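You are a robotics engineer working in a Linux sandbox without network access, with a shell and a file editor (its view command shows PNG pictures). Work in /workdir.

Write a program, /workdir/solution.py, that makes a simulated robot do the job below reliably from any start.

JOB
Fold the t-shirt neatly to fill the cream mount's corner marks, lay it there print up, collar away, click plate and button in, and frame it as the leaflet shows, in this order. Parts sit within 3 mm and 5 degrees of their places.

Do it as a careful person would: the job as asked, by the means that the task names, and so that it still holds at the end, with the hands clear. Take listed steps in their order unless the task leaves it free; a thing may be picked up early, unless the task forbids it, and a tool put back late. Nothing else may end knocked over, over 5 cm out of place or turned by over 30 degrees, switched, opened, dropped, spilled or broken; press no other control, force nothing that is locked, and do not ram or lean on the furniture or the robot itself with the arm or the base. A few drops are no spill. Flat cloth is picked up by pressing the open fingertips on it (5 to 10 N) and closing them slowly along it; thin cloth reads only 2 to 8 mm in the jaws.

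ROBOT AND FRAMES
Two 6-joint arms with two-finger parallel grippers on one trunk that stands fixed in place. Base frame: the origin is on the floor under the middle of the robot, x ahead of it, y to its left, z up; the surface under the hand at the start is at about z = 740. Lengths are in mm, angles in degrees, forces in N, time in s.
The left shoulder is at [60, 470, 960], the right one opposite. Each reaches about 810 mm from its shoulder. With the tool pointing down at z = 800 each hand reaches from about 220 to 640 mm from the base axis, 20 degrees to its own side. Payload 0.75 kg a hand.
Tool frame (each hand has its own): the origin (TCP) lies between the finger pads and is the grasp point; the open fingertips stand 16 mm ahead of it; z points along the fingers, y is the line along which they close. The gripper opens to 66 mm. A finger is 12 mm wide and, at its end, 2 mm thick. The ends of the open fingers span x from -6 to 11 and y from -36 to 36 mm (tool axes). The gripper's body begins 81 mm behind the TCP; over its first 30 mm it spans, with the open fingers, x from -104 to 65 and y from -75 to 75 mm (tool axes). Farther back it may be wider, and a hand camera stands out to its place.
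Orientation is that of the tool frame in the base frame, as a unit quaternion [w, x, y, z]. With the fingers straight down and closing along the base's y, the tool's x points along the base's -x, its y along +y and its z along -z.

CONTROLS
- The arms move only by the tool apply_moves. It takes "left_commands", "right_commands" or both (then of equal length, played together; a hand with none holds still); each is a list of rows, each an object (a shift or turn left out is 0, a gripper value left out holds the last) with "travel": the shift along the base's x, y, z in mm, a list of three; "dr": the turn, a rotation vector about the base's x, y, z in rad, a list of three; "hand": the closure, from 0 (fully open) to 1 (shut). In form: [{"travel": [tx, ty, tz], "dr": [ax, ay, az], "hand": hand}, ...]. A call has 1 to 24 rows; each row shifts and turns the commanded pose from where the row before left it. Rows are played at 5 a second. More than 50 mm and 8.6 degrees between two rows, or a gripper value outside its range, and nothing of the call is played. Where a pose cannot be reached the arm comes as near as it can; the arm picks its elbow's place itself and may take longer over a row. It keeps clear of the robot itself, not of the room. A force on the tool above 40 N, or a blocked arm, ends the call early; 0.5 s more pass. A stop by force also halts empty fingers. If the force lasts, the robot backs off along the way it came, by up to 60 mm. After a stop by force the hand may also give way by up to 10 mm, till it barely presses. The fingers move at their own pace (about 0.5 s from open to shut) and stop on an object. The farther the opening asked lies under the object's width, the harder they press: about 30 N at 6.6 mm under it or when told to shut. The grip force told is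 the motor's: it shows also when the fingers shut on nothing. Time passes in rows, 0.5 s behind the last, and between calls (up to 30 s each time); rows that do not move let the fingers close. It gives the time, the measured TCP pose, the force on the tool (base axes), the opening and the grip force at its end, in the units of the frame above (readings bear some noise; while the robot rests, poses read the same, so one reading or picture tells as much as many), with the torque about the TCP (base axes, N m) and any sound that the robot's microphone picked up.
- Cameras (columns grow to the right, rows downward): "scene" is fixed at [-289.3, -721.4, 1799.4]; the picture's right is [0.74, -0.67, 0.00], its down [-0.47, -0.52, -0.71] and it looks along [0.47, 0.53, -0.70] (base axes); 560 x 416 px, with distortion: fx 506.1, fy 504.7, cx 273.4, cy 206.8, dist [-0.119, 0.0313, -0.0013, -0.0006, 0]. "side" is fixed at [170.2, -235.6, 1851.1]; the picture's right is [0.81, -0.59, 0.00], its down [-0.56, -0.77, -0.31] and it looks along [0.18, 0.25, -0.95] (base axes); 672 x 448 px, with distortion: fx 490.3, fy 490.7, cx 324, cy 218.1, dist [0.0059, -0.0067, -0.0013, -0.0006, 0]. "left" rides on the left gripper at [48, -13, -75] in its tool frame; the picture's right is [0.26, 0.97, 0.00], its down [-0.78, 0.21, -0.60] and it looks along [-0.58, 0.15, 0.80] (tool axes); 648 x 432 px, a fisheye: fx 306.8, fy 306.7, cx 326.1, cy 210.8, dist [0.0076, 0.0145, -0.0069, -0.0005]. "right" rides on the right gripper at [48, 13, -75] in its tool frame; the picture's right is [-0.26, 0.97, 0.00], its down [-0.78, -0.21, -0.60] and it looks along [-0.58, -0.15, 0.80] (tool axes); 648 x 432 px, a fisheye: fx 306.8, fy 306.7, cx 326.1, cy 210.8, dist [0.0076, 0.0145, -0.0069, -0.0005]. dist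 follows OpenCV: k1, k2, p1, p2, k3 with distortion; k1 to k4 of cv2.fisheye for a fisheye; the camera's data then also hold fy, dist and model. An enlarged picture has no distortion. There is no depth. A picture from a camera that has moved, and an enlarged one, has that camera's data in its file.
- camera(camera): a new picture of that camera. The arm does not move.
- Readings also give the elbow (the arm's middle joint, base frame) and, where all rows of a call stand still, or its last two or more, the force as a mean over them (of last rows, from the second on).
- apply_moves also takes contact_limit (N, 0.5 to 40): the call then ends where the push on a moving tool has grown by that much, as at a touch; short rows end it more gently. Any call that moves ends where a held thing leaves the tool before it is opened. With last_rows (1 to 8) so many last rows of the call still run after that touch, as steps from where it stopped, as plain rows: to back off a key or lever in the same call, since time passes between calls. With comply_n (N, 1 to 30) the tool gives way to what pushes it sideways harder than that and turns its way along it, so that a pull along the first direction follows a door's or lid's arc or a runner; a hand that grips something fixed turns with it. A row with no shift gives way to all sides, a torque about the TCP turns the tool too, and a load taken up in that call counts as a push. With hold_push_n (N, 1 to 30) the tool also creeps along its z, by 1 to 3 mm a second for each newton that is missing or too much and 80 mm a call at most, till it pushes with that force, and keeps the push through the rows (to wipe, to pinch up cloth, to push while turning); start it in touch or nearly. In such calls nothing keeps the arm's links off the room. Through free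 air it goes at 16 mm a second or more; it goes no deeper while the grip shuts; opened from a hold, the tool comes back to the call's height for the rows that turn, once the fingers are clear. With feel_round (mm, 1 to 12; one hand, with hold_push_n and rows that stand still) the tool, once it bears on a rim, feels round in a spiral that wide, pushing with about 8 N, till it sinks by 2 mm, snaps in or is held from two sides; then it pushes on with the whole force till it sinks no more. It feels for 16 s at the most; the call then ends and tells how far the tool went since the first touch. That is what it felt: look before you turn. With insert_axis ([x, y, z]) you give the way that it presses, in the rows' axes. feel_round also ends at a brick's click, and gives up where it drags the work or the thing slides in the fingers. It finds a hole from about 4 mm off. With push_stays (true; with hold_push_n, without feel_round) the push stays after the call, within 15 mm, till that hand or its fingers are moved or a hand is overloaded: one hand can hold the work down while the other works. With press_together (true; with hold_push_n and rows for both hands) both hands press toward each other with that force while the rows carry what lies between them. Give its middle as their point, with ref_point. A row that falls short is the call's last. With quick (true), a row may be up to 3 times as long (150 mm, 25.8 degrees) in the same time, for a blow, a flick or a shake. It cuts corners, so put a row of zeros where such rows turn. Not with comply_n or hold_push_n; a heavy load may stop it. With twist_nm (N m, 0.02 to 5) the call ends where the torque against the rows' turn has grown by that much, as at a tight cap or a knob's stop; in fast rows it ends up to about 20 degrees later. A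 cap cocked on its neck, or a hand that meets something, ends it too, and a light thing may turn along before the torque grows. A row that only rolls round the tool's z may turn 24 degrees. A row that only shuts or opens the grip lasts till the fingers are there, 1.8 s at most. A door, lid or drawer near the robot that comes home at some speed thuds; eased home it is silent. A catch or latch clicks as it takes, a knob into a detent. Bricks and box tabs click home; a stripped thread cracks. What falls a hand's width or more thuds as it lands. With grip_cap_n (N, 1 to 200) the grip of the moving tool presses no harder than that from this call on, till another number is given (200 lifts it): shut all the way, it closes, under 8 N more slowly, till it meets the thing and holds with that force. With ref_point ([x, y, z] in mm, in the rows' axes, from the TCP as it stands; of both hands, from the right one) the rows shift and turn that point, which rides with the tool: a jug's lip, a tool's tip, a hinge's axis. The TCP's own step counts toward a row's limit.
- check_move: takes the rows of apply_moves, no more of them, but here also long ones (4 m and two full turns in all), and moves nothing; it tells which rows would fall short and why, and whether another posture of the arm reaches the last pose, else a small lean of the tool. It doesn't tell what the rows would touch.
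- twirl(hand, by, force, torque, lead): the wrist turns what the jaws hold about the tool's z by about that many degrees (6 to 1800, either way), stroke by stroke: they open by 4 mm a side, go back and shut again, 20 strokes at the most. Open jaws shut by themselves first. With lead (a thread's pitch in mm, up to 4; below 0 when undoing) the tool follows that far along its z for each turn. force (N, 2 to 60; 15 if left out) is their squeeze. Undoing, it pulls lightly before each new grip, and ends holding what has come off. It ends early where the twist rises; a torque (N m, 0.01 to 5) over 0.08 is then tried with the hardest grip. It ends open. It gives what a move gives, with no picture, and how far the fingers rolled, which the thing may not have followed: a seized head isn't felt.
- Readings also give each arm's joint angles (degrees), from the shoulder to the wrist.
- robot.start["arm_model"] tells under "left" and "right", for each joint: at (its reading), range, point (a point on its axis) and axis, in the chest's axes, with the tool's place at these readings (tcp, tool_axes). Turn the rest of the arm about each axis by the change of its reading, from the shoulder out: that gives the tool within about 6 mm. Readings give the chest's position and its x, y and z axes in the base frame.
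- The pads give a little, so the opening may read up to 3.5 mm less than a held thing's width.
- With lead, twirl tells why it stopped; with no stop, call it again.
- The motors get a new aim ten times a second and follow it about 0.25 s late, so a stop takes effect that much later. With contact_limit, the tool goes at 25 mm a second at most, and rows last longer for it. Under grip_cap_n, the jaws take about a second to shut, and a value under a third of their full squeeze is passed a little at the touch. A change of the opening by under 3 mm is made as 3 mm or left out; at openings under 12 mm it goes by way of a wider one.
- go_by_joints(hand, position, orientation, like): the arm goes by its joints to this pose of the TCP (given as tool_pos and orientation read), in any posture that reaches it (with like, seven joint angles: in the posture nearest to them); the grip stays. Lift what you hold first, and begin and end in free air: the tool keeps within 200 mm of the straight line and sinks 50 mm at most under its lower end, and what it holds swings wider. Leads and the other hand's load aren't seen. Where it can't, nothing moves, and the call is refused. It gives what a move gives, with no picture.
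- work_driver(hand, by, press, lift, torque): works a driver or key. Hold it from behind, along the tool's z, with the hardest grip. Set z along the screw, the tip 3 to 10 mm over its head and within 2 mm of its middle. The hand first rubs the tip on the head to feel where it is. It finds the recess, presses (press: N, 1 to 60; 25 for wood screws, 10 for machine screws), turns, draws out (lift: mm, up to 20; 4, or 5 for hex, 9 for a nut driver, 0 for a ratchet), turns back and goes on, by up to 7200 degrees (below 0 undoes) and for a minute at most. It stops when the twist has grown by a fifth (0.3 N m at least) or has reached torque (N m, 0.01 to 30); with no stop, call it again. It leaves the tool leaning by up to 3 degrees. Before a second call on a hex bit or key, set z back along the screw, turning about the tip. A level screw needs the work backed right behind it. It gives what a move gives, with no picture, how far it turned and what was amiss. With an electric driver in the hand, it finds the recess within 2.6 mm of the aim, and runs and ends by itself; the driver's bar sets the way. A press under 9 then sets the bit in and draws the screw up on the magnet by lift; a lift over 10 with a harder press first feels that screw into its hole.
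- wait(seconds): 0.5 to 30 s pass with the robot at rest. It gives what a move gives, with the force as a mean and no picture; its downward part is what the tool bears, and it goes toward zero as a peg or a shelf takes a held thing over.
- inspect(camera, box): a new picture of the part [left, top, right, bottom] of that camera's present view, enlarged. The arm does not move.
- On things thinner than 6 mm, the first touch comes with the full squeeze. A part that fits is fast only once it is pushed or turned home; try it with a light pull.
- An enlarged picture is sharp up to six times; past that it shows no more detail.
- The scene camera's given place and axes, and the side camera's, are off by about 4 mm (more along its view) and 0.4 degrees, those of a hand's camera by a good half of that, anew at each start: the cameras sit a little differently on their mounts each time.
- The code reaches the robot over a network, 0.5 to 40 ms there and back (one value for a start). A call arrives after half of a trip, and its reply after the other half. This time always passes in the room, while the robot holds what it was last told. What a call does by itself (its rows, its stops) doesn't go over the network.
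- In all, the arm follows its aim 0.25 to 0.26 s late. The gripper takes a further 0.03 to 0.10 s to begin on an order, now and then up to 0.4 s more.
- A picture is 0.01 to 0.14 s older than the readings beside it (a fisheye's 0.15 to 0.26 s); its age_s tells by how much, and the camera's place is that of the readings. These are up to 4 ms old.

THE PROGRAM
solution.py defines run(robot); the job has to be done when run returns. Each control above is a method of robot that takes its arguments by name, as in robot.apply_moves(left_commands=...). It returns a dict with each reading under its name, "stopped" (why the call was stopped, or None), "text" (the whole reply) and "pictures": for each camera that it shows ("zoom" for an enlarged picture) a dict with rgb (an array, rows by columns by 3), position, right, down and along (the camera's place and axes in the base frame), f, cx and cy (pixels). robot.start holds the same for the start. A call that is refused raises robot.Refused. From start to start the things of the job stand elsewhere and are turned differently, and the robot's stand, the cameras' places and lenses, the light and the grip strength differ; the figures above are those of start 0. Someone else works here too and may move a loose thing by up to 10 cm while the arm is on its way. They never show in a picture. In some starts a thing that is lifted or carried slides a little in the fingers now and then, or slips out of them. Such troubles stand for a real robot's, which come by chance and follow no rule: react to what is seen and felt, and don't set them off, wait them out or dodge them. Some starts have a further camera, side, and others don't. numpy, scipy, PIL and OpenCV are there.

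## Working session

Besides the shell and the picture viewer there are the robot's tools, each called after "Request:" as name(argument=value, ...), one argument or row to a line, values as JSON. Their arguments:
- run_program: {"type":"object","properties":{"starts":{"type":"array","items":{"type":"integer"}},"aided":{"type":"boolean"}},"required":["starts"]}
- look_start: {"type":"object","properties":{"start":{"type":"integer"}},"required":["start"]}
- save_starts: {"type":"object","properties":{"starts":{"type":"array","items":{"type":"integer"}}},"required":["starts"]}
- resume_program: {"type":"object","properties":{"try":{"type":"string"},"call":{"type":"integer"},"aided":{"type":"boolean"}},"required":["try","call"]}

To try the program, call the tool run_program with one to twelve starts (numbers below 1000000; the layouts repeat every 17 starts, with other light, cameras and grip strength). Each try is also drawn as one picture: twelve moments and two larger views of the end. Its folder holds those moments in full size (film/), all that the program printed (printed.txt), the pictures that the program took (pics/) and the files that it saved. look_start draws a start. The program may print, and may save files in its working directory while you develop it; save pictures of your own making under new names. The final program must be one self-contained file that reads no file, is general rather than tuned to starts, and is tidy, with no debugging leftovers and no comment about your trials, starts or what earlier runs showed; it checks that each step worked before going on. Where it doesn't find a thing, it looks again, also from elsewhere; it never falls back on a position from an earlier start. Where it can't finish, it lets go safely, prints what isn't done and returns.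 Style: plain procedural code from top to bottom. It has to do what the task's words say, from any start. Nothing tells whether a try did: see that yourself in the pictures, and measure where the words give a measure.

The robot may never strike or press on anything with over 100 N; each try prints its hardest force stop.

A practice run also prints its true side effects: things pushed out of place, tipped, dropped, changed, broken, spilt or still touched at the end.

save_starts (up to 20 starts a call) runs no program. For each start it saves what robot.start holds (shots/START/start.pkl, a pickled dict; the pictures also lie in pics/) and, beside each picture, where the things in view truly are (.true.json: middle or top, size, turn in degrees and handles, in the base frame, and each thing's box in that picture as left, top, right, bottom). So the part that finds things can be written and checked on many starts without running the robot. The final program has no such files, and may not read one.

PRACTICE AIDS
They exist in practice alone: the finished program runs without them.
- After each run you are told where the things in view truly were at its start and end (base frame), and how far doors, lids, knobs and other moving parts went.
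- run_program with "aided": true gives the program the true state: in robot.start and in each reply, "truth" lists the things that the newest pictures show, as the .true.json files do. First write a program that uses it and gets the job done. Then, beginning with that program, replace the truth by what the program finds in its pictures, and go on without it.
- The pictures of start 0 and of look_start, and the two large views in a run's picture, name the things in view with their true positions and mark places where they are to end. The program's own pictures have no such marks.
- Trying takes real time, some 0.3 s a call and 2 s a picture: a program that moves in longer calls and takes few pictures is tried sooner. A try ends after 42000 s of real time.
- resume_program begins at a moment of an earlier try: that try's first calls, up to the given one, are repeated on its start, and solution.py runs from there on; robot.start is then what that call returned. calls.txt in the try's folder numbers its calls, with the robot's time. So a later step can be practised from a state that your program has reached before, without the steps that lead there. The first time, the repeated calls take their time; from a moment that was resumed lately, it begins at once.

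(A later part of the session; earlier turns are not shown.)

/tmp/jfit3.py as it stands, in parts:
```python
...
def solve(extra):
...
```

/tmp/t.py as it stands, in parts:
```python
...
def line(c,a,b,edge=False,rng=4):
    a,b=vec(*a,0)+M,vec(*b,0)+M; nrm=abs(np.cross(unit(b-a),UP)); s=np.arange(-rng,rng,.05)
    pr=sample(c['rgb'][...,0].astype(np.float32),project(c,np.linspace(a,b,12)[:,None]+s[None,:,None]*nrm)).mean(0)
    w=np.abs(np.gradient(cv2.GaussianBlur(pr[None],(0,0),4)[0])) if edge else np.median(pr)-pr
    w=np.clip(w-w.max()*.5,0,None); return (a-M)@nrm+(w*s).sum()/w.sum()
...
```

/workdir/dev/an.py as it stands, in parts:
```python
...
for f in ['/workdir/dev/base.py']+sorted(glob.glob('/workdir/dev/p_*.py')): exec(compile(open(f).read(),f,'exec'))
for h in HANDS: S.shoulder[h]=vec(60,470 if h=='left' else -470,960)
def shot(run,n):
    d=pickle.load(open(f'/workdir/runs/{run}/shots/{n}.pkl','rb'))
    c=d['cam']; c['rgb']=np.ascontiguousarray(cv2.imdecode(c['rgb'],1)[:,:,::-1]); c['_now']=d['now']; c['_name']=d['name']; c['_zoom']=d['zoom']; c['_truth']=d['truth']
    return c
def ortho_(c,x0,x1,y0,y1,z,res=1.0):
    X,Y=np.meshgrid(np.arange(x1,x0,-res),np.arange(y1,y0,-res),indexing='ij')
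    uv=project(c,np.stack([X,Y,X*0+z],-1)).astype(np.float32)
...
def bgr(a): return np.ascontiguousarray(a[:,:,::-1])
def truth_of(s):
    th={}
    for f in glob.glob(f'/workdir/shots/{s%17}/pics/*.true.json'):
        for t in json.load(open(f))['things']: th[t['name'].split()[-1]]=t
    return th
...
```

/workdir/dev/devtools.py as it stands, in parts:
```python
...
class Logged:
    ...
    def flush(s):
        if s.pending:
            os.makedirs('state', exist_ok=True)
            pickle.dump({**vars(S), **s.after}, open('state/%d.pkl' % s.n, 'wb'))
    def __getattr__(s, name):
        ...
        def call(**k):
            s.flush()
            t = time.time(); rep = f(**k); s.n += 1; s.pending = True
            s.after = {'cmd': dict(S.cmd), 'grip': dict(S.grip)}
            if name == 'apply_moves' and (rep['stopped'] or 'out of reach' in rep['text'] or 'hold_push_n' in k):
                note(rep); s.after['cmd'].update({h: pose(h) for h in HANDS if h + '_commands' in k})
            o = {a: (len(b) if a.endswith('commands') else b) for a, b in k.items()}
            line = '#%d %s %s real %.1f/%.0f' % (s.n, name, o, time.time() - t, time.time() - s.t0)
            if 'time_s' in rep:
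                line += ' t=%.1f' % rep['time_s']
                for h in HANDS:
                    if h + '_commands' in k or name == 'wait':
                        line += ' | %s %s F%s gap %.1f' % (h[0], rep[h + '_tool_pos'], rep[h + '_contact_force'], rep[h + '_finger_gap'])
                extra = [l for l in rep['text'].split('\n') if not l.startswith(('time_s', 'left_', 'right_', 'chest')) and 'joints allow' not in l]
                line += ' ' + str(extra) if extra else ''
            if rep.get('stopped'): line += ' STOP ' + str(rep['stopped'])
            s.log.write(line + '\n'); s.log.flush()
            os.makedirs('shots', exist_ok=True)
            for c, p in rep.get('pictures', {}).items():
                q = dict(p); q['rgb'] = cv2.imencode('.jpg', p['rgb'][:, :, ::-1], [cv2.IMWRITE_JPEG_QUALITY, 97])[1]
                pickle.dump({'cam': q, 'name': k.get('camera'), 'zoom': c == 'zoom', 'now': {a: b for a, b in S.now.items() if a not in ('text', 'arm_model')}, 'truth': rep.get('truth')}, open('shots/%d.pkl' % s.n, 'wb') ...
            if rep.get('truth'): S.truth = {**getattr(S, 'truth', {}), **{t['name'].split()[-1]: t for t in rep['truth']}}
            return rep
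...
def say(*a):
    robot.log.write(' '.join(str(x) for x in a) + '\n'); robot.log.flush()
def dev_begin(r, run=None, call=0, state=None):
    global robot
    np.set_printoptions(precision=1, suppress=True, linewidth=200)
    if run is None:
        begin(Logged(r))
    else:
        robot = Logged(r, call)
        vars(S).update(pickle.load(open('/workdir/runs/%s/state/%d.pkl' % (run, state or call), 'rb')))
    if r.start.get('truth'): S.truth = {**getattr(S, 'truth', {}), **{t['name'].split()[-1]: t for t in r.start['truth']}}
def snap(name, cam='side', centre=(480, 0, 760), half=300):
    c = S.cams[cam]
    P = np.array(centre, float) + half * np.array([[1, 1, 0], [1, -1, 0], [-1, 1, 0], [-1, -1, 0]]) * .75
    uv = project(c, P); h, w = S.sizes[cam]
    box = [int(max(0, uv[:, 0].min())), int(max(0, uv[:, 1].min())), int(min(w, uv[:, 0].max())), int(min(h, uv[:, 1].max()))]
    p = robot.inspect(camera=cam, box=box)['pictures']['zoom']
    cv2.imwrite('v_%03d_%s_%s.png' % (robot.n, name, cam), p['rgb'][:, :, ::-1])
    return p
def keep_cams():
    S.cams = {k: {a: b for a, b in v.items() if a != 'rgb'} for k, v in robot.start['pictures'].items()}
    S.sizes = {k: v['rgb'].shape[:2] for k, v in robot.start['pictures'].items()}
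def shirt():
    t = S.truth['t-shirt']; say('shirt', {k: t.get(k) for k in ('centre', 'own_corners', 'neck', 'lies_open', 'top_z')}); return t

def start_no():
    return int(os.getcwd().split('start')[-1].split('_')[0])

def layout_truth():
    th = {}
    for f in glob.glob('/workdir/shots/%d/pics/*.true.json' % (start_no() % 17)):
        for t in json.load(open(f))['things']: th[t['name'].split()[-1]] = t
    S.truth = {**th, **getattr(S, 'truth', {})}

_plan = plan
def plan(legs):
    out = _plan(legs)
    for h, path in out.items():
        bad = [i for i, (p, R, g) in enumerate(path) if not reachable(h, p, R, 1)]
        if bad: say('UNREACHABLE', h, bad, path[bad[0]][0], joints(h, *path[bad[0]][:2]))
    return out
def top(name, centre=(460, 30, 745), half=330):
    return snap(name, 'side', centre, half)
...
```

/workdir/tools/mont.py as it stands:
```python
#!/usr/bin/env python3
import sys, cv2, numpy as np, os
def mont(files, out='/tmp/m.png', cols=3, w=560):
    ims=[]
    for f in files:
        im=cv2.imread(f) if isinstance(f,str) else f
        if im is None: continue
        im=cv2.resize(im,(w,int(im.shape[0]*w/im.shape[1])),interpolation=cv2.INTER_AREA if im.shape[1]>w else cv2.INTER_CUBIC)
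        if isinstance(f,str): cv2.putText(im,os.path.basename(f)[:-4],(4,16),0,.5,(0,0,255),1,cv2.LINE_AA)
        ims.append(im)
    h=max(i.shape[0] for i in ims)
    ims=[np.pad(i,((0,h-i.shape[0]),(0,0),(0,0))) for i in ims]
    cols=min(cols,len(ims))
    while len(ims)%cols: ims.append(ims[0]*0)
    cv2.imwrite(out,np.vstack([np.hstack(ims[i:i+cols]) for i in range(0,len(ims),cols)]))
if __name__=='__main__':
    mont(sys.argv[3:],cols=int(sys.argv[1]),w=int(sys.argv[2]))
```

View /tmp/m.png

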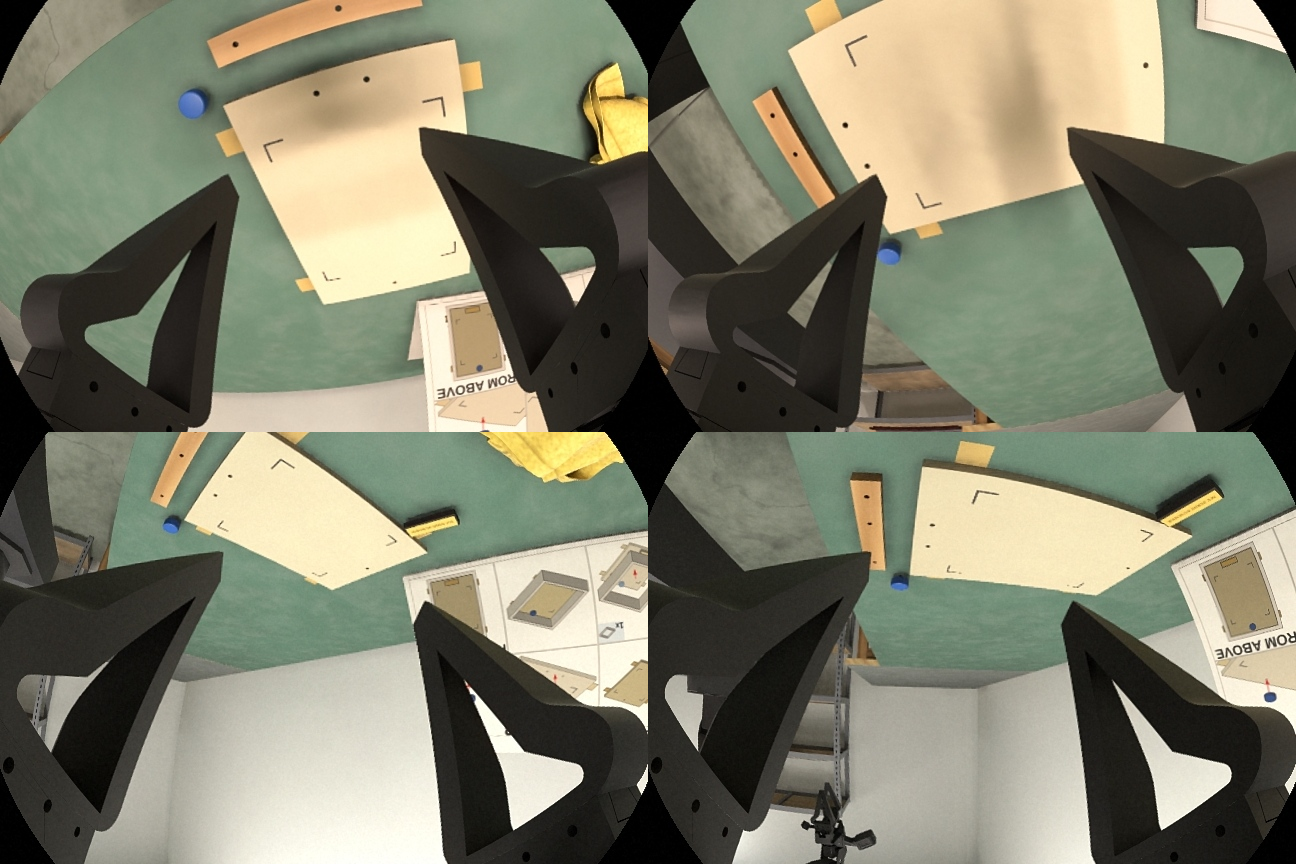

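```bash
cd /workdir; python3 - <<'E'
exec(open('/workdir/dev/an.py').read())
print([(s,truth_of(s)['plate']['yaw'],truth_of(s)['plate']['tilt']) for s in range(17)])
ims=[bgr(shot('008_start1',n)['rgb']) for n in (8,17,9,18)]
mont(ims,cols=4,w=420)
E
ls runs/00[2-7]*/v_* | grep -i leaf | head
```

```text
[(0, -121.0, 3), (1, -100.0, 0), (2, 51.0, 0), (3, 90.0, 3), (4, -100.0, 0), (5, -103.0, 38), (6, -62.0, 0), (7, -120.0, 0), (8, 39.0, 1), (9, -170.0, 0), (10, 132.0, 0), (11, 103.0, 0), (12, 2.0, 0), (13, -11.0, 0), (14, 61.0, 0), (15, -102.0, 0), (16, 8.0, 0)]
```

View /tmp/m.png

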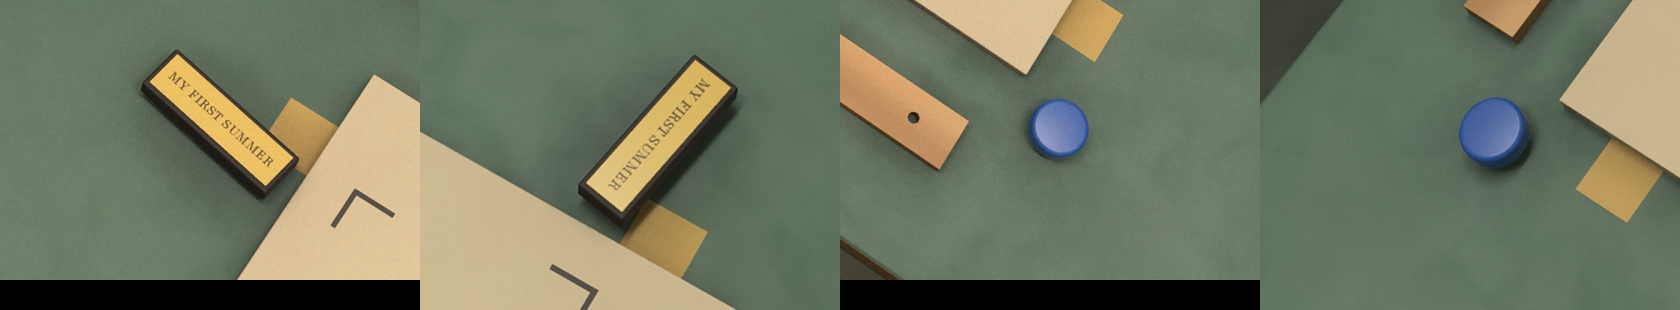

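```bash
cd /workdir; mkdir -p old; cp -r dev old/dev1; cat > dev/base.py <<'E'
"""Folds the t-shirt onto the mount, clicks plate and button in and sets the frame round it."""
from types import SimpleNamespace

import cv2
import numpy as np
from scipy.optimize import least_squares
from scipy.spatial.transform import Rotation

HANDS = ('left', 'right')
SIDE = {'left': 1, 'right': -1}
UP = np.array([0.0, 0.0, 1.0])
TABLE = 740.0
BOARD = TABLE + 9
TIP = 16.0
UPPER_ARM, FOREARM, WRIST, ELBOW_SET = 305.9, 300.0, 199.8, 11.3

robot = None
S = SimpleNamespace()


class Stuck(Exception):
    """A step of the job could not be done."""


# ---------------------------------------------------------------- geometry

def vec(*a):
    return np.array(a, float)


def norm(v):
    return float(np.linalg.norm(v))


def unit(v):
    return np.asarray(v, float) / max(norm(v), 1e-9)


def turn(rotation_vector):
    return Rotation.from_rotvec(rotation_vector).as_matrix()


def rotvec(R):
    return Rotation.from_matrix(R).as_rotvec()


def about_up(angle):
    return turn(UP * np.radians(angle))


def heading(angle):
    return about_up(angle)[:, 0]


def angle_of(v):
    return float(np.degrees(np.arctan2(v[1], v[0])))


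def nearest(angle, to, period=180):
    return to + (angle - to + period / 2) % period - period / 2


def level(p, z=TABLE):
    return vec(p[0], p[1], z)


def attitude(yaw=0.0, lean=(0.0, 0.0)):
    """Fingers down, turned by yaw from closing along y, tips leaning toward lean (degrees, in x and y)."""
    return turn(np.radians([lean[1], -lean[0], 0.0])) @ about_up(yaw) @ np.diag([-1.0, 1.0, -1.0])


# ---------------------------------------------------------------- the arms

def shoulder(hand):
    return vec(60, 470 * SIDE[hand], 960)


def bearing(hand, p):
    return angle_of(np.asarray(p, float) - shoulder(hand))


def posture(hand, p, R):
    """Elbow and wrist for a tool pose, and by how much the arm could stretch farther."""
    wrist = p - WRIST * R[:, 2]
    w = wrist - shoulder(hand)
    d = norm(w)
    spread = np.arccos(np.clip((UPPER_ARM ** 2 + d * d - FOREARM ** 2) / (2 * UPPER_ARM * d), -1, 1))
    tilt = np.arctan2(norm(w[:2]), w[2]) - spread
    elbow = shoulder(hand) + UPPER_ARM * (np.sin(tilt) * heading(angle_of(w)) + np.cos(tilt) * UP)
    return elbow, wrist, min(UPPER_ARM + FOREARM - 4 - d, 4 * (67 + ELBOW_SET - np.degrees(tilt)))


def joint_effects(hand, p, R, point):
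    """Shift of a point on the tool and turn of the tool, for one radian of each joint."""
    elbow, wrist, _ = posture(hand, p, R)
    across, forearm = heading(bearing(hand, wrist) + 90), unit(wrist - elbow)
    axes = [(shoulder(hand), UP), (shoulder(hand), across), (elbow, across), (wrist, forearm),
            (wrist, unit(np.cross(forearm, R[:, 2]))), (wrist, R[:, 2])]
    return np.array([np.r_[np.cross(axis, point - origin), axis] for origin, axis in axes]).T


def offset_pose(hand, p, R, sign):
    """From a pose as read to the true one (sign 1) or back (sign -1)."""
    x = sign * joint_effects(hand, p, R, p) @ S.joint_error[hand]
    return p + x[:3], turn(x[3:]) @ R


def read_pose(hand):
    w, x, y, z = S.now[hand + '_orientation']
    return vec(*S.now[hand + '_tool_pos']), Rotation.from_quat([x, y, z, w]).as_matrix()


def pose(hand):
    """True place of the fingertips' middle, and attitude."""
    p, R = offset_pose(hand, *read_pose(hand), 1)
    return p + TIP * R[:, 2], R


def tip_of(hand):
    return pose(hand)[0]


def aim_of(hand):
    return S.aim[hand][0]


def force(hand):
    return vec(*S.now[hand + '_contact_force'])


def gap(hand):
    return S.now[hand + '_finger_gap']


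def note(reply):
    S.now.update({k: v for k, v in reply.items() if k != 'pictures'})
    return reply


def take_stand(hand):
    S.sent[hand], S.aim[hand] = read_pose(hand), pose(hand)


def begin(given):
    global robot
    robot = given
    S.now, S.sent, S.aim, S.opening = {}, {}, {}, {}
    S.joint_error = {h: np.zeros(6) for h in HANDS}
    S.lens_error = {name: np.zeros(6) for name in robot.start['pictures']}
    S.cameras = {name: {**c, 'rgb': None, 'size': c['rgb'].shape[1::-1]} for name, c in robot.start['pictures'].items()}
    note(robot.start)
    for h in HANDS:
        take_stand(h)
        S.opening[h] = min(gap(h), 66.0)


def within_reach(hand, tip, R):
    """The attitude, leant outward as little as the reach to this point asks for."""
    axis = heading(bearing(hand, tip) - 90)
    for angle in range(80):
        leant = turn(np.radians(angle) * axis) @ R
        if posture(hand, tip - TIP * leant[:, 2], leant)[2] > 0:
            break
    return leant


def way(tip=None, R=None, opening=None, speed=240.0, rows=1):
    """A waypoint of the fingertips; what is left out stays as it is."""
    return SimpleNamespace(tip=tip, R=R, opening=opening, speed=speed, rows=rows)


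def plan(legs):
    """Poses and openings, row by row, for legs that each give a waypoint by hand. The hands keep in step."""
    hands = [h for h in HANDS if any(h in leg for leg in legs)]
    at = {h: (*S.aim[h], S.opening[h]) for h in hands}
    steps = []
    for leg in legs:
        to, n = dict(at), 1
        for h, w in leg.items():
            to[h] = tuple(old if new is None else new for old, new in zip(at[h], (w.tip, w.R, w.opening)))
            angle = np.degrees(norm(rotvec(to[h][1] @ at[h][1].T)))
            n = max(n, w.rows, int(np.ceil(norm(to[h][0] - at[h][0]) * 5 / w.speed - 1e-6)), int(np.ceil(angle / 8)))
        for s in np.arange(1, n + 1) / n:
            step = {}
            for h in hands:
                (t0, R0, g0), (t1, R1, g1) = at[h], to[h]
                tip = t0 + s * (t1 - t0)
                step[h] = (tip, within_reach(h, tip, turn(s * rotvec(R1 @ R0.T)) @ R0), g0 + s * (g1 - g0))
            steps.append(step)
        at = to
    return steps


def rows_for(step):
    """Command rows by hand that lead to one planned step, each within a row's limits."""
    moves = {}
    for h, (tip, R, opening) in step.items():
        p, Q = offset_pose(h, tip - TIP * R[:, 2], R, -1)
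        moves[h] = (p - S.sent[h][0], rotvec(Q @ S.sent[h][1].T), 1 - float(np.clip(opening, 0, 66)) / 66)
        S.sent[h], S.aim[h], S.opening[h] = (p, Q), (tip, R), opening
    n = 1 + int(max(max(norm(shift) / 49.9, np.degrees(norm(spin)) / 8.55) for shift, spin, _ in moves.values()))
    return {h: n * [{'travel': (shift / n).tolist(), 'dr': (spin / n).tolist(), 'hand': closure}]
            for h, (shift, spin, closure) in moves.items()}


def move(legs, **options):
    """Plays the legs. True if they were played to their end."""
    steps = plan(legs)
    while steps:
        rows = {h: [] for h in steps[0]}
        while steps and max(map(len, rows.values())) <= 21:
            for h, more in rows_for(steps.pop(0)).items():
                rows[h] += more
        reply = note(robot.apply_moves(**{h + '_commands': r for h, r in rows.items()}, **options))
        cut = bool(reply['stopped']) or 'out of reach' in reply['text']
        if cut or 'hold_push_n' in options:
            for h in rows:
                take_stand(h)
        if cut:
            return False
    return True


def go(hand, *ways, **options):
    return move([{hand: w} for w in ways], **options)


def go_both(*pairs, **options):
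    return move([dict(zip(HANDS, pair)) for pair in pairs], **options)


def settle(goals, within=1.5, degrees=1.0, rounds=3):
    """Makes up for the joints' friction: shifts the aims till the hands rest at their goals (tip, attitude)."""
    for _ in range(rounds):
        leg = {}
        for h, (tip, R) in goals.items():
            at, Q = pose(h)
            shift, spin = tip - at, rotvec(R @ Q.T)
            if norm(shift * (1, 1, 0.5)) > within or np.degrees(norm(spin)) > degrees:
                leg[h] = way(aim_of(h) + np.clip(shift, -15, 15), turn(np.clip(spin, -0.05, 0.05)) @ S.aim[h][1])
        if not leg or not move([leg]):
            break
E
cat > dev/p_1vision.py <<'E'


# ---------------------------------------------------------------- cameras

def project(c, points):
    d = np.asarray(points, float) - c['position']
    x, y, z = d @ c['right'], d @ c['down'], d @ c['along']
    k = c.get('dist')
    if c.get('model') == 'fisheye':
        r = np.maximum(np.hypot(x, y), 1e-9)
        t = np.minimum(np.arctan2(r, z), 1.5)
        g = t * (1 + k[0] * t ** 2 + k[1] * t ** 4 + k[2] * t ** 6 + k[3] * t ** 8) / r
        u, v = x * g, y * g
    else:
        z = np.maximum(z, 1e-3)
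        u, v = x / z, y / z
        if k is not None:
            r2 = np.minimum(u * u + v * v, 1.5)
            g = 1 + k[0] * r2 + k[1] * r2 ** 2 + k[4] * r2 ** 3
            u, v = (u * g + 2 * k[2] * u * v + k[3] * (r2 + 2 * u * u),
                    v * g + k[2] * (r2 + 2 * v * v) + 2 * k[3] * u * v)
    return np.stack([c['f'] * u + c['cx'], c.get('fy', c['f']) * v + c['cy']], -1)


def sample(image, uv, border=np.nan):
    flat = np.asarray(uv, np.float32).reshape(len(uv), -1, 2)
    values = cv2.remap(image, flat[..., 0], flat[..., 1], cv2.INTER_LINEAR, borderValue=border)
    return values.reshape(uv.shape[:-1] + image.shape[2:])


def moved(c, x):
    R = turn(x[3:])
    return {**c, 'position': c['position'] + x[:3], **{k: R @ c[k] for k in ('right', 'down', 'along')}}


def corrected(name, c):
    """A picture with its camera at the calibrated pose."""
    x = S.lens_error[name]
    if name in HANDS:
        p, R = read_pose(name)
        x = np.r_[R @ x[:3], R @ x[3:]] + joint_effects(name, p, R, c['position']) @ S.joint_error[name]
    return moved(c, x)


def picture(name):
    return corrected(name, robot.camera(camera=name)['pictures'][name])


def enlarged(name, c, centre, half):
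    """An enlarged picture of a level square, from the camera that c describes."""
    size = vec(*S.cameras[name]['size'])
    uv = project(c, centre + half * vec([1, 1, 0], [1, -1, 0], [-1, 1, 0], [-1, -1, 0]))
    box = np.r_[np.clip(uv.min(0), 0, size - 40), np.clip(uv.max(0), 40, size)]
    return corrected(name, robot.inspect(camera=name, box=[int(v) for v in box])['pictures']['zoom'])


def overhead():
    return 'side' if 'side' in S.cameras else 'scene'


def view(centre, half, name=None):
    name = name or overhead()
    return enlarged(name, corrected(name, S.cameras[name]), centre, half)


def chart(c, centre, half, step=1.0, yaw=0.0):
    """The picture as seen from above on the level of centre; rows go along the yaw, columns to its left."""
    s, t = (np.arange(-h, h + step / 2, step) for h in np.broadcast_to(half, 2))
    points = centre + np.stack(np.meshgrid(s, t, [0.0], indexing='ij'), -1)[:, :, 0] @ about_up(yaw).T
    return SimpleNamespace(rgb=sample(c['rgb'], project(c, points), 0), points=points, step=step)


def hues(rgb):
    """Logarithms of red over green and of green over blue."""
    v = np.log(cv2.blur(rgb.astype(np.float32), (3, 3)) + 2)
    return v[..., 0] - v[..., 1], v[..., 1] - v[..., 2]


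def yellow(rgb):
    red, warm = hues(rgb)
    return (red > -0.07) & (warm - 0.7 * red > 0.42) & (rgb.max(-1) > 40)


def pale(rgb):
    red, warm = hues(rgb)
    return (red > -0.08) & (red < 0.25) & (abs(warm - 0.7 * red - 0.1) < 0.3) & (rgb[..., 1] > 0.45 * np.percentile(rgb[..., 1], 99))


def disc(n):
    return cv2.getStructuringElement(cv2.MORPH_ELLIPSE, (int(n) | 1, int(n) | 1))


def opened(mask, n):
    return cv2.morphologyEx(mask.astype(np.uint8), cv2.MORPH_OPEN, disc(n)) > 0


def closed(mask, n):
    return cv2.morphologyEx(mask.astype(np.uint8), cv2.MORPH_CLOSE, disc(n)) > 0


def outlines(m, mask):
    """Outlines of the patches of a mask on a chart, in the base frame, the largest first."""
    found = cv2.findContours(mask.astype(np.uint8), cv2.RETR_EXTERNAL, cv2.CHAIN_APPROX_NONE)[0]
    return [m.points[line[:, 0, 1], line[:, 0, 0]] for line in sorted(found, key=cv2.contourArea, reverse=True)]


def area(line):
    return cv2.contourArea(line[:, :2].astype(np.float32))


def box_round(line, toward=0.0):
    """The tightest rectangle round an outline: middle, yaw (the one nearest to toward), length and width."""
    yaw = nearest(cv2.minAreaRect(line[:, :2].astype(np.float32))[2], toward, 90)
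    local = line @ about_up(yaw)
    length, width = np.ptp(local[:, :2], axis=0)
    return SimpleNamespace(middle=about_up(yaw) @ (local.min(0) + local.max(0)) / 2, yaw=yaw, length=length, width=width)
E
cat > dev/p_2calib.py <<'E'


# ---------------------------------------------------------------- the mount, and calibration by it

MOUNT = vec(135, 95)
MARKS = vec(90, 76.2)


def on_mount(x, y, z=BOARD):
    return level(S.mount + about_up(S.mount_yaw) @ vec(x, y, 0), z)


def spot_mount(c, centre, half):
    """Middle of the pale rectangle of the mount's size, or None."""
    m = chart(c, centre, half, 4.0)
    mask = pale(m.rgb).astype(np.float32)
    inner, outer = (tuple(int(v) for v in (MOUNT[::-1] + rim) / 2) for rim in (0, 20))
    inside, whole = (cv2.boxFilter(mask, -1, k, normalize=False, borderType=cv2.BORDER_CONSTANT) for k in (inner, outer))
    score = inside / np.prod(inner) - (whole - inside) / (np.prod(outer) - np.prod(inner))
    return m.points[np.unravel_index(score.argmax(), score.shape)] if score.max() > 0.55 else None


def mount_lines():
    """Points along the mount's edges and corner marks, the ways across them, and which lie on marks."""
    points, across, marks = [], [], []
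    for corner in vec([1, 1], [-1, 1], [-1, -1], [1, -1]):
        for axis in np.eye(2):
            along = corner * axis[::-1]
            for half, inward, mark in ((MOUNT, np.linspace(6, MOUNT @ abs(along) - 4, 12), False),
                                       (MARKS, np.linspace(4, 13, 4), True)):
                points += [on_mount(*(corner * half - along * s)) for s in inward]
                across += len(inward) * [about_up(S.mount_yaw) @ np.r_[corner * axis, 0]]
                marks += len(inward) * [mark]
    return np.array(points), np.array(across), np.array(marks)


def sight_mount(c, x=np.zeros(6), reaches=(16, 8, 5, 3, 3)):
    """How far a picture's camera stands off its pose, judged by the mount, and the covariance of that; or None."""
    shade = cv2.GaussianBlur(c['rgb'][..., 0].astype(np.float32), (0, 0), 0.7)
    shade[cv2.dilate(opened(c['rgb'].max(2) < 62, 11).astype(np.uint8), disc(7)) > 0] = np.nan
    points, across, marks = mount_lines()
    index = np.arange(len(points))
    for reach in reaches:
        seen = moved(c, x)
        uv = project(seen, points)
        normal = (project(seen, points + np.cross(across, UP)) - uv)[:, ::-1] * (1, -1)
        normal *= np.sign(((project(seen, points + across) - uv) * normal).sum(1, keepdims=True))
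        normal /= np.maximum(np.linalg.norm(normal, axis=1, keepdims=True), 1e-9)
        s = np.arange(-reach - 3, reach + 3.1, 0.5)
        probe = sample(shade, uv[:, None] + s[:, None] * normal[:, None])
        score = np.nan_to_num(np.where(marks[:, None], np.minimum(probe[:, :-12], probe[:, 12:]) - probe[:, 6:-6],
                                       probe[:, 4:-8] - probe[:, 8:-4]))
        k = np.clip(score.argmax(1), 1, score.shape[1] - 2)
        before, peak, after = (score[index, k + i] for i in (-1, 0, 1))
        found = uv + normal * (s[k + 6] + 0.25 * np.clip((before - after) / (before - 2 * peak + after - 1e-6), -2, 2))[:, None]
        use = (peak > 20) & (~marks | (reach < 6))

        def misses(y):
            return np.r_[((project(moved(c, y), points[use]) - found[use]) * normal[use]).sum(1), y[:3] / 60, y[3:] / 0.3]

        fit = least_squares(misses, x, loss='cauchy', f_scale=reach / 6, x_scale=[1, 1, 1, 0.005, 0.005, 0.005])
        x = fit.x
    if (abs(fit.fun[:-6]) < 0.7).sum() < 45:
        return None
    return x, 0.5 ** 2 * np.linalg.inv(fit.jac.T @ fit.jac + 1e-9 * np.eye(6))


def sight_mount_afar(c):
    """The same for a camera that may be some degrees off."""
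    found = spot_mount(c, S.mount, 330)
    if found is None:
        return None
    return sight_mount(c, np.r_[0, 0, 0, np.cross(unit(found - c['position']), unit(S.mount - c['position']))])


def look_at_mount(hand, tip, yaw):
    """One sighting of the mount by a hand's camera, with what each unknown error would add to it."""
    go(hand, way(tip, attitude(yaw), 66), way())
    c = picture(hand)
    sighting = sight_mount_afar(c)
    if sighting is None:
        return []
    p, R = read_pose(hand)
    joints = joint_effects(hand, p, R, c['position'])
    play = joints @ np.diag(np.radians([0.1, 0.1, 0.1, 0.25, 0.25, 0.25]) ** 2) @ joints.T
    return [(hand, c['position'], np.c_[np.kron(np.eye(2), R), joints], sighting[0], sighting[1] + play)]


def solve_errors(sightings):
    """Finds the mount's pose and the errors of cameras and joints that explain the sightings best."""
    spreads = {'mount': vec(30, 30, 0.05)}
    for name in S.cameras:
        spreads[name] = np.r_[[2.5] * 3, [0.004] * 3, [0.025] * 6] if name in HANDS else np.r_[5, 5, 6, [0.008] * 3]
    ends = dict(zip(spreads, np.cumsum([len(v) for v in spreads.values()])))
    columns = {name: slice(ends[name] - len(spreads[name]), ends[name]) for name in spreads}
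    weight = np.diag(np.concatenate(list(spreads.values())) ** -2.0)
    pull = np.zeros(len(weight))
    for name, position, effects, x, covariance in sightings:
        A = np.zeros((6, len(weight)))
        A[:, columns['mount']] = -np.c_[np.eye(6)[:, :2], np.r_[np.cross(UP, position - S.mount), UP]]
        A[:, columns[name]] = effects
        weight += A.T @ np.linalg.solve(covariance, A)
        pull += A.T @ np.linalg.solve(covariance, x)
    errors = np.linalg.solve(weight, pull)
    S.mount, S.mount_yaw = S.mount + np.r_[errors[:2], 0], S.mount_yaw + np.degrees(errors[2])
    for name in S.cameras:
        S.lens_error[name] = errors[columns[name]][:6]
    for h in HANDS:
        S.joint_error[h] = errors[columns[h]][6:]
        take_stand(h)


def rest(hand):
    """The waypoint where a hand is out of the cameras' way."""
    return way(vec(170, 640 * SIDE[hand], 1040), attitude(30 * SIDE[hand]))


def calibrate():
    go_both([rest(h) for h in HANDS], [way(), way()])
    fixed = sorted(set(S.cameras) - set(HANDS), reverse=True)
    for name in 2 * fixed:
        S.mount, S.mount_yaw = spot_mount(picture(name), vec(480, -100, BOARD), (340, 700)), 0.0
        if S.mount is not None:
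            break
    else:
        raise Stuck('the mount was not found')
    sightings = []
    for name in fixed:
        c = view(S.mount, 200, name)
        sighting = sight_mount_afar(c)
        if sighting is not None:
            sightings.append((name, c['position'], np.eye(6), *sighting))
    middle = max(S.mount[1] + 300, -60)
    stands = {'right': [(on_mount(-130, 0, 910), 0), (on_mount(-30, -70, 900), 80), (vec(400, middle - 130, 950), -80)],
              'left': [(vec(360, middle, 960), -85), (vec(440, middle - 40, 900), -70), (vec(330, middle - 90, 910), -100)]}
    for h in ('right', 'left'):
        for rise in (0, 50):
            for tip, yaw in stands[h]:
                sightings += look_at_mount(h, tip + rise * UP, yaw)
            if sum(s[0] == h for s in sightings) >= 2:
                break
        else:
            raise Stuck('the %s hand could not be calibrated on the mount' % h)
        go(h, rest(h))
    solve_errors(sightings)
E
python3 - <<'E'
s=open('/workdir/dev/devtools.py').read()
a=s.index("def dev_begin"); 
head=s[:a].replace("s.after = {'cmd': dict(S.cmd), 'grip': dict(S.grip)}","s.after = copy.deepcopy({k: getattr(S, k) for k in ('sent', 'aim', 'opening')})").replace("note(rep); s.after['cmd'].update({h: pose(h) for h in HANDS if h + '_commands' in k})","note(rep)\n                for h in HANDS:\n                    if h + '_commands' in k: s.after['sent'][h], s.after['aim'][h] = read_pose(h), pose(h)")
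head=head.replace("line += ' | %s %s F%s gap %.1f' % (h[0], rep[h + '_tool_pos'], rep[h + '_contact_force'], rep[h + '_finger_gap'])","note(rep); line += ' | %s %s F%s g%.1f' % (h[0], tip_of(h).round(1).tolist(), [round(f) for f in rep[h + '_contact_force']], rep[h + '_finger_gap'])").replace("'joints allow' not in l","'joints allow' not in l and not l.startswith('stops so far') or 'stopped' in l")
head=head.replace("'truth': rep.get('truth')}","'truth': rep.get('truth'), 'S': {a: b for a, b in vars(S).items() if a not in ('now', 'truth')}}")
tail='''def dev_begin(r, run=None, call=0, state=None):
    global robot
    np.set_printoptions(precision=1, suppress=True, linewidth=200)
    if run is None:
        begin(Logged(r))
    else:
        robot = Logged(r, call)
        vars(S).update(pickle.load(open('/workdir/runs/%s/state/%d.pkl' % (run, state or call), 'rb')))
    if r.start.get('truth'): S.truth = {**getattr(S, 'truth', {}), **{t['name'].split()[-1]: t for t in r.start['truth']}}
def keep(name, c):
    cv2.imwrite('v_%03d_%s.png' % (robot.n, name), c['rgb'][:, :, ::-1]); return c
def snap(name, centre=(460, 30, 745), half=230, cam=None):
    return keep(name, view(vec(*centre), half, cam))
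def shirt():
    t = S.truth['t-shirt']; say('shirt', {k: t.get(k) for k in ('centre', 'own_corners', 'neck', 'lies_open', 'top_z')}); return t
def start_no(): return int(os.getcwd().split('start')[-1].split('_')[0])
def run_no(): return int(os.path.basename(os.getcwd()).split('_')[0])
def layout_truth():
    th = {}
    for f in glob.glob('/workdir/shots/%d/pics/*.true.json' % (start_no() % 17)):
        for t in json.load(open(f))['things']: th[t['name'].split()[-1]] = t
    S.truth = {**th, **getattr(S, 'truth', {})}
def done(): robot.flush()
def angles(hand, p, R):
    e, w, spare = posture(hand, p, R); az = bearing(hand, w); o = heading(az)
    up = np.degrees(np.arctan2((e - shoulder(hand)) @ o, (e - shoulder(hand))[2])); fore = np.arctan2((w - e) @ o, (w - e)[2])
    roll, pitch, spin = Rotation.from_matrix((about_up(az) @ turn([0, fore, 0])).T @ R).as_euler('ZYZ', degrees=True)
    return vec(az, up - ELBOW_SET, np.degrees(fore) - up + ELBOW_SET, roll, pitch, spin, spare)
def body_points(tip, R, opening):
    op = opening / 2; P = []
    for lo, hi in (((-25, -77, -100), (25, 77, -65)), ((-110, -27, -135), (-45, 27, -92)), ((42, -25, -92), (67, 25, -68)), ((-35, -35, -230), (35, 35, -100)), ((-27, -op - 26, -62), (27, op + 26, -50)), ((-6, -op - 2, 14), (8, op + 2, 16))):
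        P.append(np.stack(np.meshgrid(*[np.linspace(a, b, max(2, int((b - a) / 14) + 1)) for a, b in zip(lo, hi)]), -1).reshape(-1, 3))
    return np.vstack(P) @ R.T + tip - TIP * R[:, 2]
_plan = plan
def plan(legs):
    from scipy.spatial import cKDTree
    steps = _plan(legs); worst = 999; told = set()
    for i, st in enumerate(steps):
        for h, (tip, R, g) in st.items():
            q = angles(h, tip - TIP * R[:, 2], R)
            if h not in told and not (q[6] > -1 and 12 < q[4] < 125 and abs(q[5]) < 173 and abs(q[3]) < 100 and q[2] < 172): say('UNREACHABLE', h, i, tip, q); told.add(h)
        both = [st.get(h) or (*S.aim[h], S.opening[h]) for h in HANDS]
        if norm(both[0][0] - both[1][0]) < 330:
            d = cKDTree(body_points(*both[0])).query(body_points(*both[1]))[0].min()
            if d < worst: worst, k = d, i
    if worst < 22: say('CLOSE', round(worst), 'row', k)
    return steps
'''
open('/workdir/dev/devtools.py','w').write(head+tail)
s=open('/workdir/dev/an.py').read()
s=s.replace("for h in HANDS: S.shoulder[h]=vec(60,470 if h=='left' else -470,960)\n","")
s=s.replace("c['_truth']=d['truth']\n    return c","c['_truth']=d['truth']\n    if 'S' in d:\n        vars(S).update(d['S']); S.now=d['now']; c=corrected(d['name'],c)\n    return c")
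open('/workdir/dev/an.py','w').write(s)
E
mv dev/x_common.py old/; cat > /tmp/e.py <<'E'
def run(r):
    dev_begin(r); layout_truth()
    _s=solve_errors
    def se(s):
        for x in s: say(x[0],x[3][:3],np.degrees(x[3][3:]),np.sqrt(np.diag(x[4]))[:3])
        pickle.dump((s,S.mount),open('sight.pkl','wb')); _s(s)
    globals()['solve_errors']=se
    calibrate()
    say('CAL',S.mount-(vec(*S.truth['holder']['centre'][:2],749)+[177,5,0]),round(S.mount_yaw,2),*[np.degrees(S.joint_error[h]) for h in HANDS],*[S.lens_error[h][:3] for h in S.lens_error])
    keep('all',picture('side')); keep('allscene',picture('scene'))
    snap('work',(480,S.mount[1]+150,745),330); snap('workleft',(480,S.mount[1]+600,745),300)
    T=S.truth
    snap('heap',T['t-shirt']['centre'],130); snap('heapscene',T['t-shirt']['centre'],130,'scene')
    for k in ('plate','button'): snap(k,T[k]['centre'],55)
    snap('frame',T['frame']['centre'],210)
    for k in ('plate','button'):
        P=level(T[k]['centre'],815); yaw=nearest(T[k]['yaw'],bearing('right',P)) if k=='plate' else bearing('right',P)
        R=within_reach('right',P,attitude(yaw))
        go('right',way(P+60*UP,R,45),way(P)); settle({'right':(P,R)}); keep('h'+k,picture('right'))
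        go('right',way(P+60*UP))
    P=level(T['t-shirt']['own_corners'][0],860); go('right',way(P-[30,30,0],attitude(50)),way()); keep('hheap',picture('right'))
    go('right',way(on_mount(-119,0,900),attitude(90)),way(on_mount(-119,0,790)));  settle({'right':(on_mount(-119,0,790),attitude(90))}); keep('hholes',picture('right'))
    go('right',rest('right'))
    F=T['frame']; c=vec(*F['centre']); e=heading(nearest(F['yaw'],bearing('left',c))); P=level(c-103*e,840); yaw=nearest(angle_of(e)+90,bearing('left',P))
    go('left',way(P+60*UP,attitude(yaw),45),way(P),way()); keep('hframe',picture('left')); done()
E
tools/b < /tmp/e.py
```

```text
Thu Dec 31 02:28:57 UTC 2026
```

Request:
run_program(
  starts=[204,209,212],
  aided=true,
)

```text
start 204: the program ran to its end; ended at 53 s after 47 calls; force stops 0; side effects: none; picture: runs/029_start204/film.png
truly, at the start (base frame, mm): yellow baby t-shirt middle [451.0, 34.0, 763.0], its own corners (two of the hem, then the upper outer ends) [[493.0, -27.0, 775.0], [345.0, 8.0, 742.0], [461.0, 130.0, 741.0], [516.0, -16.0, 767.0]], the middle of its top edge [504.0, -27.0, 742.0], 25% lying open; open box frame middle [418.0, 362.0, 764.0], turned -8.0 degrees; keepsake plate middle [308.0, -364.0, 749.0], turned -121.0 degrees; keepsake button middle [310.0, -100.0, 748.0], turned 101.0 degrees; peg holder middle [233.0, -253.0, 744.0], turned -90.0 degrees; leaflet middle [734.0, 12.0, 873.0], turned -86.0 degrees
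truly, at the end (base frame, mm): yellow baby t-shirt middle [451.0, 34.0, 763.0], its own corners (two of the hem, then the upper outer ends) [[493.0, -27.0, 775.0], [345.0, 8.0, 742.0], [461.0, 130.0, 741.0], [516.0, -16.0, 767.0]], the middle of its top edge [504.0, -27.0, 742.0], 25% lying open; open box frame middle [418.0, 362.0, 764.0], turned -8.0 degrees; keepsake plate middle [308.0, -364.0, 749.0], turned -121.0 degrees; keepsake button middle [310.0, -100.0, 748.0], turned 101.0 degrees

start 209: the program ran to its end; ended at 58 s after 54 calls; force stops 0; side effects: none; picture: runs/029_start209/film.png
truly, at the start (base frame, mm): yellow baby t-shirt middle [470.0, -33.0, 763.0], its own corners (two of the hem, then the upper outer ends) [[535.0, -68.0, 774.0], [391.0, -110.0, 752.0], [435.0, 62.0, 741.0], [553.0, -45.0, 767.0]], the middle of its top edge [545.0, -64.0, 742.0], 26% lying open; open box frame middle [450.0, 294.0, 764.0], turned 5.0 degrees; keepsake plate middle [409.0, -146.0, 747.0], turned -103.0 degrees; keepsake button middle [318.0, -327.0, 748.0], turned 86.0 degrees; peg holder middle [283.0, -303.0, 744.0], turned -90.0 degrees; leaflet middle [706.0, 1.0, 873.0], turned -92.0 degrees
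truly, at the end (base frame, mm): yellow baby t-shirt middle [470.0, -33.0, 763.0], its own corners (two of the hem, then the upper outer ends) [[535.0, -68.0, 774.0], [391.0, -110.0, 752.0], [435.0, 62.0, 741.0], [553.0, -45.0, 767.0]], the middle of its top edge [545.0, -64.0, 742.0], 26% lying open; open box frame middle [450.0, 294.0, 764.0], turned 5.0 degrees; keepsake plate middle [409.0, -146.0, 747.0], turned -103.0 degrees; keepsake button middle [318.0, -327.0, 748.0], turned 86.0 degrees

start 212: the program ran to its end; ended at 51 s after 47 calls; force stops 0; side effects: none; picture: runs/029_start212/film.png
truly, at the start (base frame, mm): yellow baby t-shirt middle [471.0, -216.0, 763.0], its own corners (two of the hem, then the upper outer ends) [[535.0, -253.0, 774.0], [386.0, -289.0, 745.0], [438.0, -122.0, 741.0], [553.0, -231.0, 767.0]], the middle of its top edge [545.0, -250.0, 742.0], 26% lying open; open box frame middle [428.0, 134.0, 764.0], turned 101.0 degrees; keepsake plate middle [401.0, -323.0, 748.0], turned 39.0 degrees; keepsake button middle [318.0, -117.0, 748.0], turned 48.0 degrees; peg holder middle [283.0, -503.0, 744.0], turned -90.0 degrees; leaflet middle [739.0, -115.0, 873.0], turned -96.0 degrees
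truly, at the end (base frame, mm): yellow baby t-shirt middle [471.0, -216.0, 763.0], its own corners (two of the hem, then the upper outer ends) [[535.0, -253.0, 774.0], [386.0, -289.0, 745.0], [438.0, -122.0, 741.0], [553.0, -231.0, 767.0]], the middle of its top edge [545.0, -250.0, 742.0], 26% lying open; open box frame middle [428.0, 134.0, 764.0], turned 101.0 degrees; keepsake plate middle [401.0, -323.0, 748.0], turned 39.0 degrees; keepsake button middle [318.0, -117.0, 748.0], turned 48.0 degrees; peg holder middle [283.0, -503.0, 744.0], turned -90.0 degrees
```

```bash
cd /workdir; W=170 tools/l 29 204; W=250 tools/l 29 '*' '^#' | tail -24
```

```text
== 029_start204
#1 {left: 14, right: 14} real 7.9/8 t=3.4 | l [168.6, 634.4, 1045.2] F[-2, -5, -6] g66.1 | r [169.3, -635.0, 1042.0] F[-2, 5, -6] g66.1
#2 camera {camera: side} real 1.5/9
#3 inspect side real 0.8/10
#4 inspect scene real 0.7/11
#5 {right: 10} real 5.6/17 t=6.1 | r [274.6, -252.0, 912.2] F[-5, -5, -1] g66.1
#6 camera {camera: right} real 1.5/18
#7 {right: 12} real 4.7/23 t=9.1 | r [373.4, -318.7, 901.4] F[-9, -3, -2] g66.1
#8 camera {camera: right} real 1.0/24
#9 {right: 22} real 11.2/35 t=14.1 | r [399.7, -82.0, 948.0] F[-12, -13, -4] g66.1
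#10 camera {camera: right} real 2.3/38
#11 {right: 13} real 5.4/43 t=17.3 | r [169.2, -634.3, 1043.4] F[-3, 4, -6] g66.1
#12 {left: 16} real 6.6/50 t=21.1 | l [359.5, 56.5, 960.8] F[-10, 13, -4] g66.1
#13 camera {camera: left} real 1.2/51
#14 {left: 4} real 2.2/53 t=22.5 | l [437.9, 12.1, 897.0] F[4, -5, 0] g66.1
#15 camera {camera: left} real 1.1/54
#16 {left: 5} real 2.6/57 t=24.1 | l [329.3, -35.8, 909.6] F[-8, 18, -3] g66.1
#17 camera {camera: left} real 0.9/58
#18 {left: 17} real 8.1/66 t=28.2 | l [170.1, 635.7, 1045.4] F[-2, -4, -6] g66.1
side [-0.9 11.5 -0.7] [-0.5 0.1 -0. ] [10.8 10.2 1.4]
scene [2.7 2.2 7. ] [-0.5 -0.1 -0.1] [2. 1.3 1.8]
right [ 0.9 -4.9 0.5] [ 0.2 0.5 -1.8] [0.8 1.2 0.8]
right [ 0.3 0.7 -0.9] [ 0.5 0.4 -2.1] [1.1 0.9 0.8]
right [-2.5 -5.5 -1.4] [-0.1 0.5 -1.4] [1.8 1.1 1.6]
left [-4.2 -5.6 3.3] [ 2. -3.8 -2.4] [1.6 1. 1.4]
left [-6. -5.9 2.2] [ 1.4 -4. -1.7] [1.5 0.9 1.6]
CAL [-0.9 1.3 0. ] -0.02 [-1.7 -0. -0.3 4.1 -0.2 0.8] [-0.3 0. 0.3 0.6 -0.1 1.3] [3.1 2.9 5.9] [-2.4 -3.3 -1. ] [-0.4 -0.1 -0.3] [-0.5 2.6 0.5]
#19 camera {camera: side} real 0.9/67
#20 camera {camera: scene} real 0.6/67
#21 inspect side real 0.7/68
#22 inspect side real 0.8/69
#23 inspect side real 0.5/69
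#24 inspect scene real 0.4/70
#25 inspect side real 0.5/70
#26 inspect side real 0.5/71
#27 inspect side real 0.5/71
#28 {right: 14} real 5.5/77 t=31.9 | r [307.9, -367.5, 819.5] F[2, 0, 4] g45.1
#29 {right: 1} real 1.3/78 t=32.7 | r [306.9, -365.2, 813.3] F[-2, -2, 4] g45.1
#30 {right: 1} real 1.4/79 t=33.4 | r [304.6, -365.3, 812.8] F[-6, -3, 1] g45.1
#31 {right: 1} real 1.9/81 t=34.1 | r [306.0, -364.4, 813.4] F[-4, -1, 0] g45.1
#32 camera {camera: right} real 1.2/83
#33 {right: 2} real 1.2/84 t=35.1 | r [301.3, -369.5, 869.3] F[-1, 1, -7] g45.1
#34 {right: 8} real 3.7/87 t=37.2 | r [310.6, -105.5, 816.2] F[1, 1, 2] g45.1
#35 {right: 1} real 1.8/89 t=38.0 | r [308.1, -105.4, 809.5] F[-6, -10, 1] g45.1
#36 {right: 1} real 1.5/91 t=38.7 | r [309.6, -100.0, 814.9] F[-6, -10, 2] g45.1
#37 camera {camera: right} real 1.1/92
#38 {right: 2} real 1.2/93 t=39.7 | r [305.0, -108.4, 859.7] F[0, 2, -5] g45.1
#39 {right: 5} real 2.7/96 t=41.2 | r [458.7, -64.0, 852.5] F[-16, -15, -1] g45.1
#40 camera {camera: right} real 1.1/97
#41 {right: 9} real 3.6/101 t=43.6 | r [289.5, -249.7, 793.5] F[1, 3, 4] g45.1
#42 {right: 1} real 1.1/102 t=44.3 | r [286.6, -251.7, 785.9] F[-5, -6, 2] g45.1
#43 {right: 1} real 1.7/103 t=45.1 | r [290.5, -247.3, 789.7] F[-5, -7, 2] g45.1
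#44 camera {camera: right} real 1.1/104
#45 {right: 16} real 6.8/111 t=48.9 | r [168.1, -639.7, 1036.2] F[-3, 5, -6] g45.1
#46 {left: 19} real 8.1/119 t=53.2 | l [314.9, 381.2, 844.6] F[2, 0, 4] g45.1
#47 camera {camera: left} real 1.6/121
right [-2.5 -5.5 -1.4] [-0.1 0.5 -1.4] [1.8 1.1 1.6]
left [-4.2 -5.6 3.3] [ 2. -3.8 -2.4] [1.6 1. 1.4]
left [-6. -5.9 2.2] [ 1.4 -4. -1.7] [1.5 0.9 1.6]
CAL [-0.9 1.3 0. ] -0.02 [-1.7 -0. -0.3 4.1 -0.2 0.8] [-0.3 0. 0.3 0.6 -0.1 1.3] [3.1 2.9 5.9] [-2.4 -3.3 -1. ] [-0.4 -0.1 -0.3] [-0.5 2.6 0.5]
== 029_start209
side [3. 0.9 5. ] [-0. 0.1 -0.1] [2.5 2.4 2.4]
scene [ 1.6 2.2 -3.7] [ 0.3 0.1 -0.1] [1.7 1.1 1.6]
right [-0.8 2.4 1. ] [-0.3 -3.1 1.2] [0.8 1.3 0.8]
right [4.3 4.6 2.8] [-1.3 -2.7 1. ] [1.1 1. 0.9]
right [-3.9 8.2 1.9] [ 0. -3.4 0.8] [1.7 1.2 2.1]
left [-1.8 0.7 4.3] [-5.7 0.9 0.6] [1.7 1. 1.7]
left [-2.9 3.6 2.5] [-5.8 0.8 0.2] [1.9 1.1 1.9]
left [-4.6 3.9 0.1] [-4.4 1.2 0.5] [1.9 1.1 1.4]
left [-3.3 3.7 -0. ] [-5. 2. 0.6] [1.6 1. 1.8]
CAL [ 9.3 -3.1 0. ] 0.1 [ 0.8 0.6 -1.7 -3.8 -2.5 -0.6] [ 0.4 -0.1 -0.2 -2.2 -2.1 0.1] [ 4.8 -3.6 -3.7] [ 0.3 -2.8 -1.4] [ 4.7 -1.5 -2.8] [ 5.8 -3.7 3. ]
== 029_start212
side [-3. -4.4 -1.5] [-0.1 -0. 0.1] [3.4 2.4 2.5]
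scene [ -9.3 -10. -1.1] [-0.1 0.1 -0.1] [1.9 1. 1.6]
right [-6.4 -4.9 3.6] [-1.1 -1.6 0.3] [0.8 1.2 0.7]
right [-8. -6.7 4.5] [-1.5 -1.6 0.2] [1.1 0.9 0.9]
right [-5.4 -2.7 3. ] [ 0.5 -2.1 0.3] [1.7 1. 1.5]
left [-13.5 -15. 3.9] [-3.7 -1.3 2. ] [2.1 1.3 1.8]
left [ 30.9 -58.4 -56.3] [-7.3 -0.3 2.4] [2. 1.4 1.7]
CAL [-1.3 19.9 0. ] -1.04 [ 1.4 0.4 -4.6 -2.2 -0.5 -0.1] [ 3.2 -0.6 1.6 -0.9 -3. 4.1] [ 9.6 10.5 -0.3] [ 3.3 12. -8.2] [16.3 9.9 35.1] [ 6.1 21.7 0.3]
```

```bash
cd /workdir; cat > /tmp/t.py <<'E'
exec(open('/workdir/dev/an.py').read())
ims=[]
for run,ns in (('029_start204',(10,13,15,17)),('029_start209',(10,13,15,17)),('029_start212',(10,13,15,17))):
  for n in ns:
    c=shot(run,n); r=sight_mount_afar(c); im=bgr(c['rgb'])
    if r is not None:
        for u in project(moved(c,r[0]),mount_lines()[0]): cv2.circle(im,tuple(np.round(u).astype(int)),1,(0,0,255),-1)
    ims.append(im)
mont(ims,cols=4,w=440)
E
python3 /tmp/t.py
```

```text
(no output)
```

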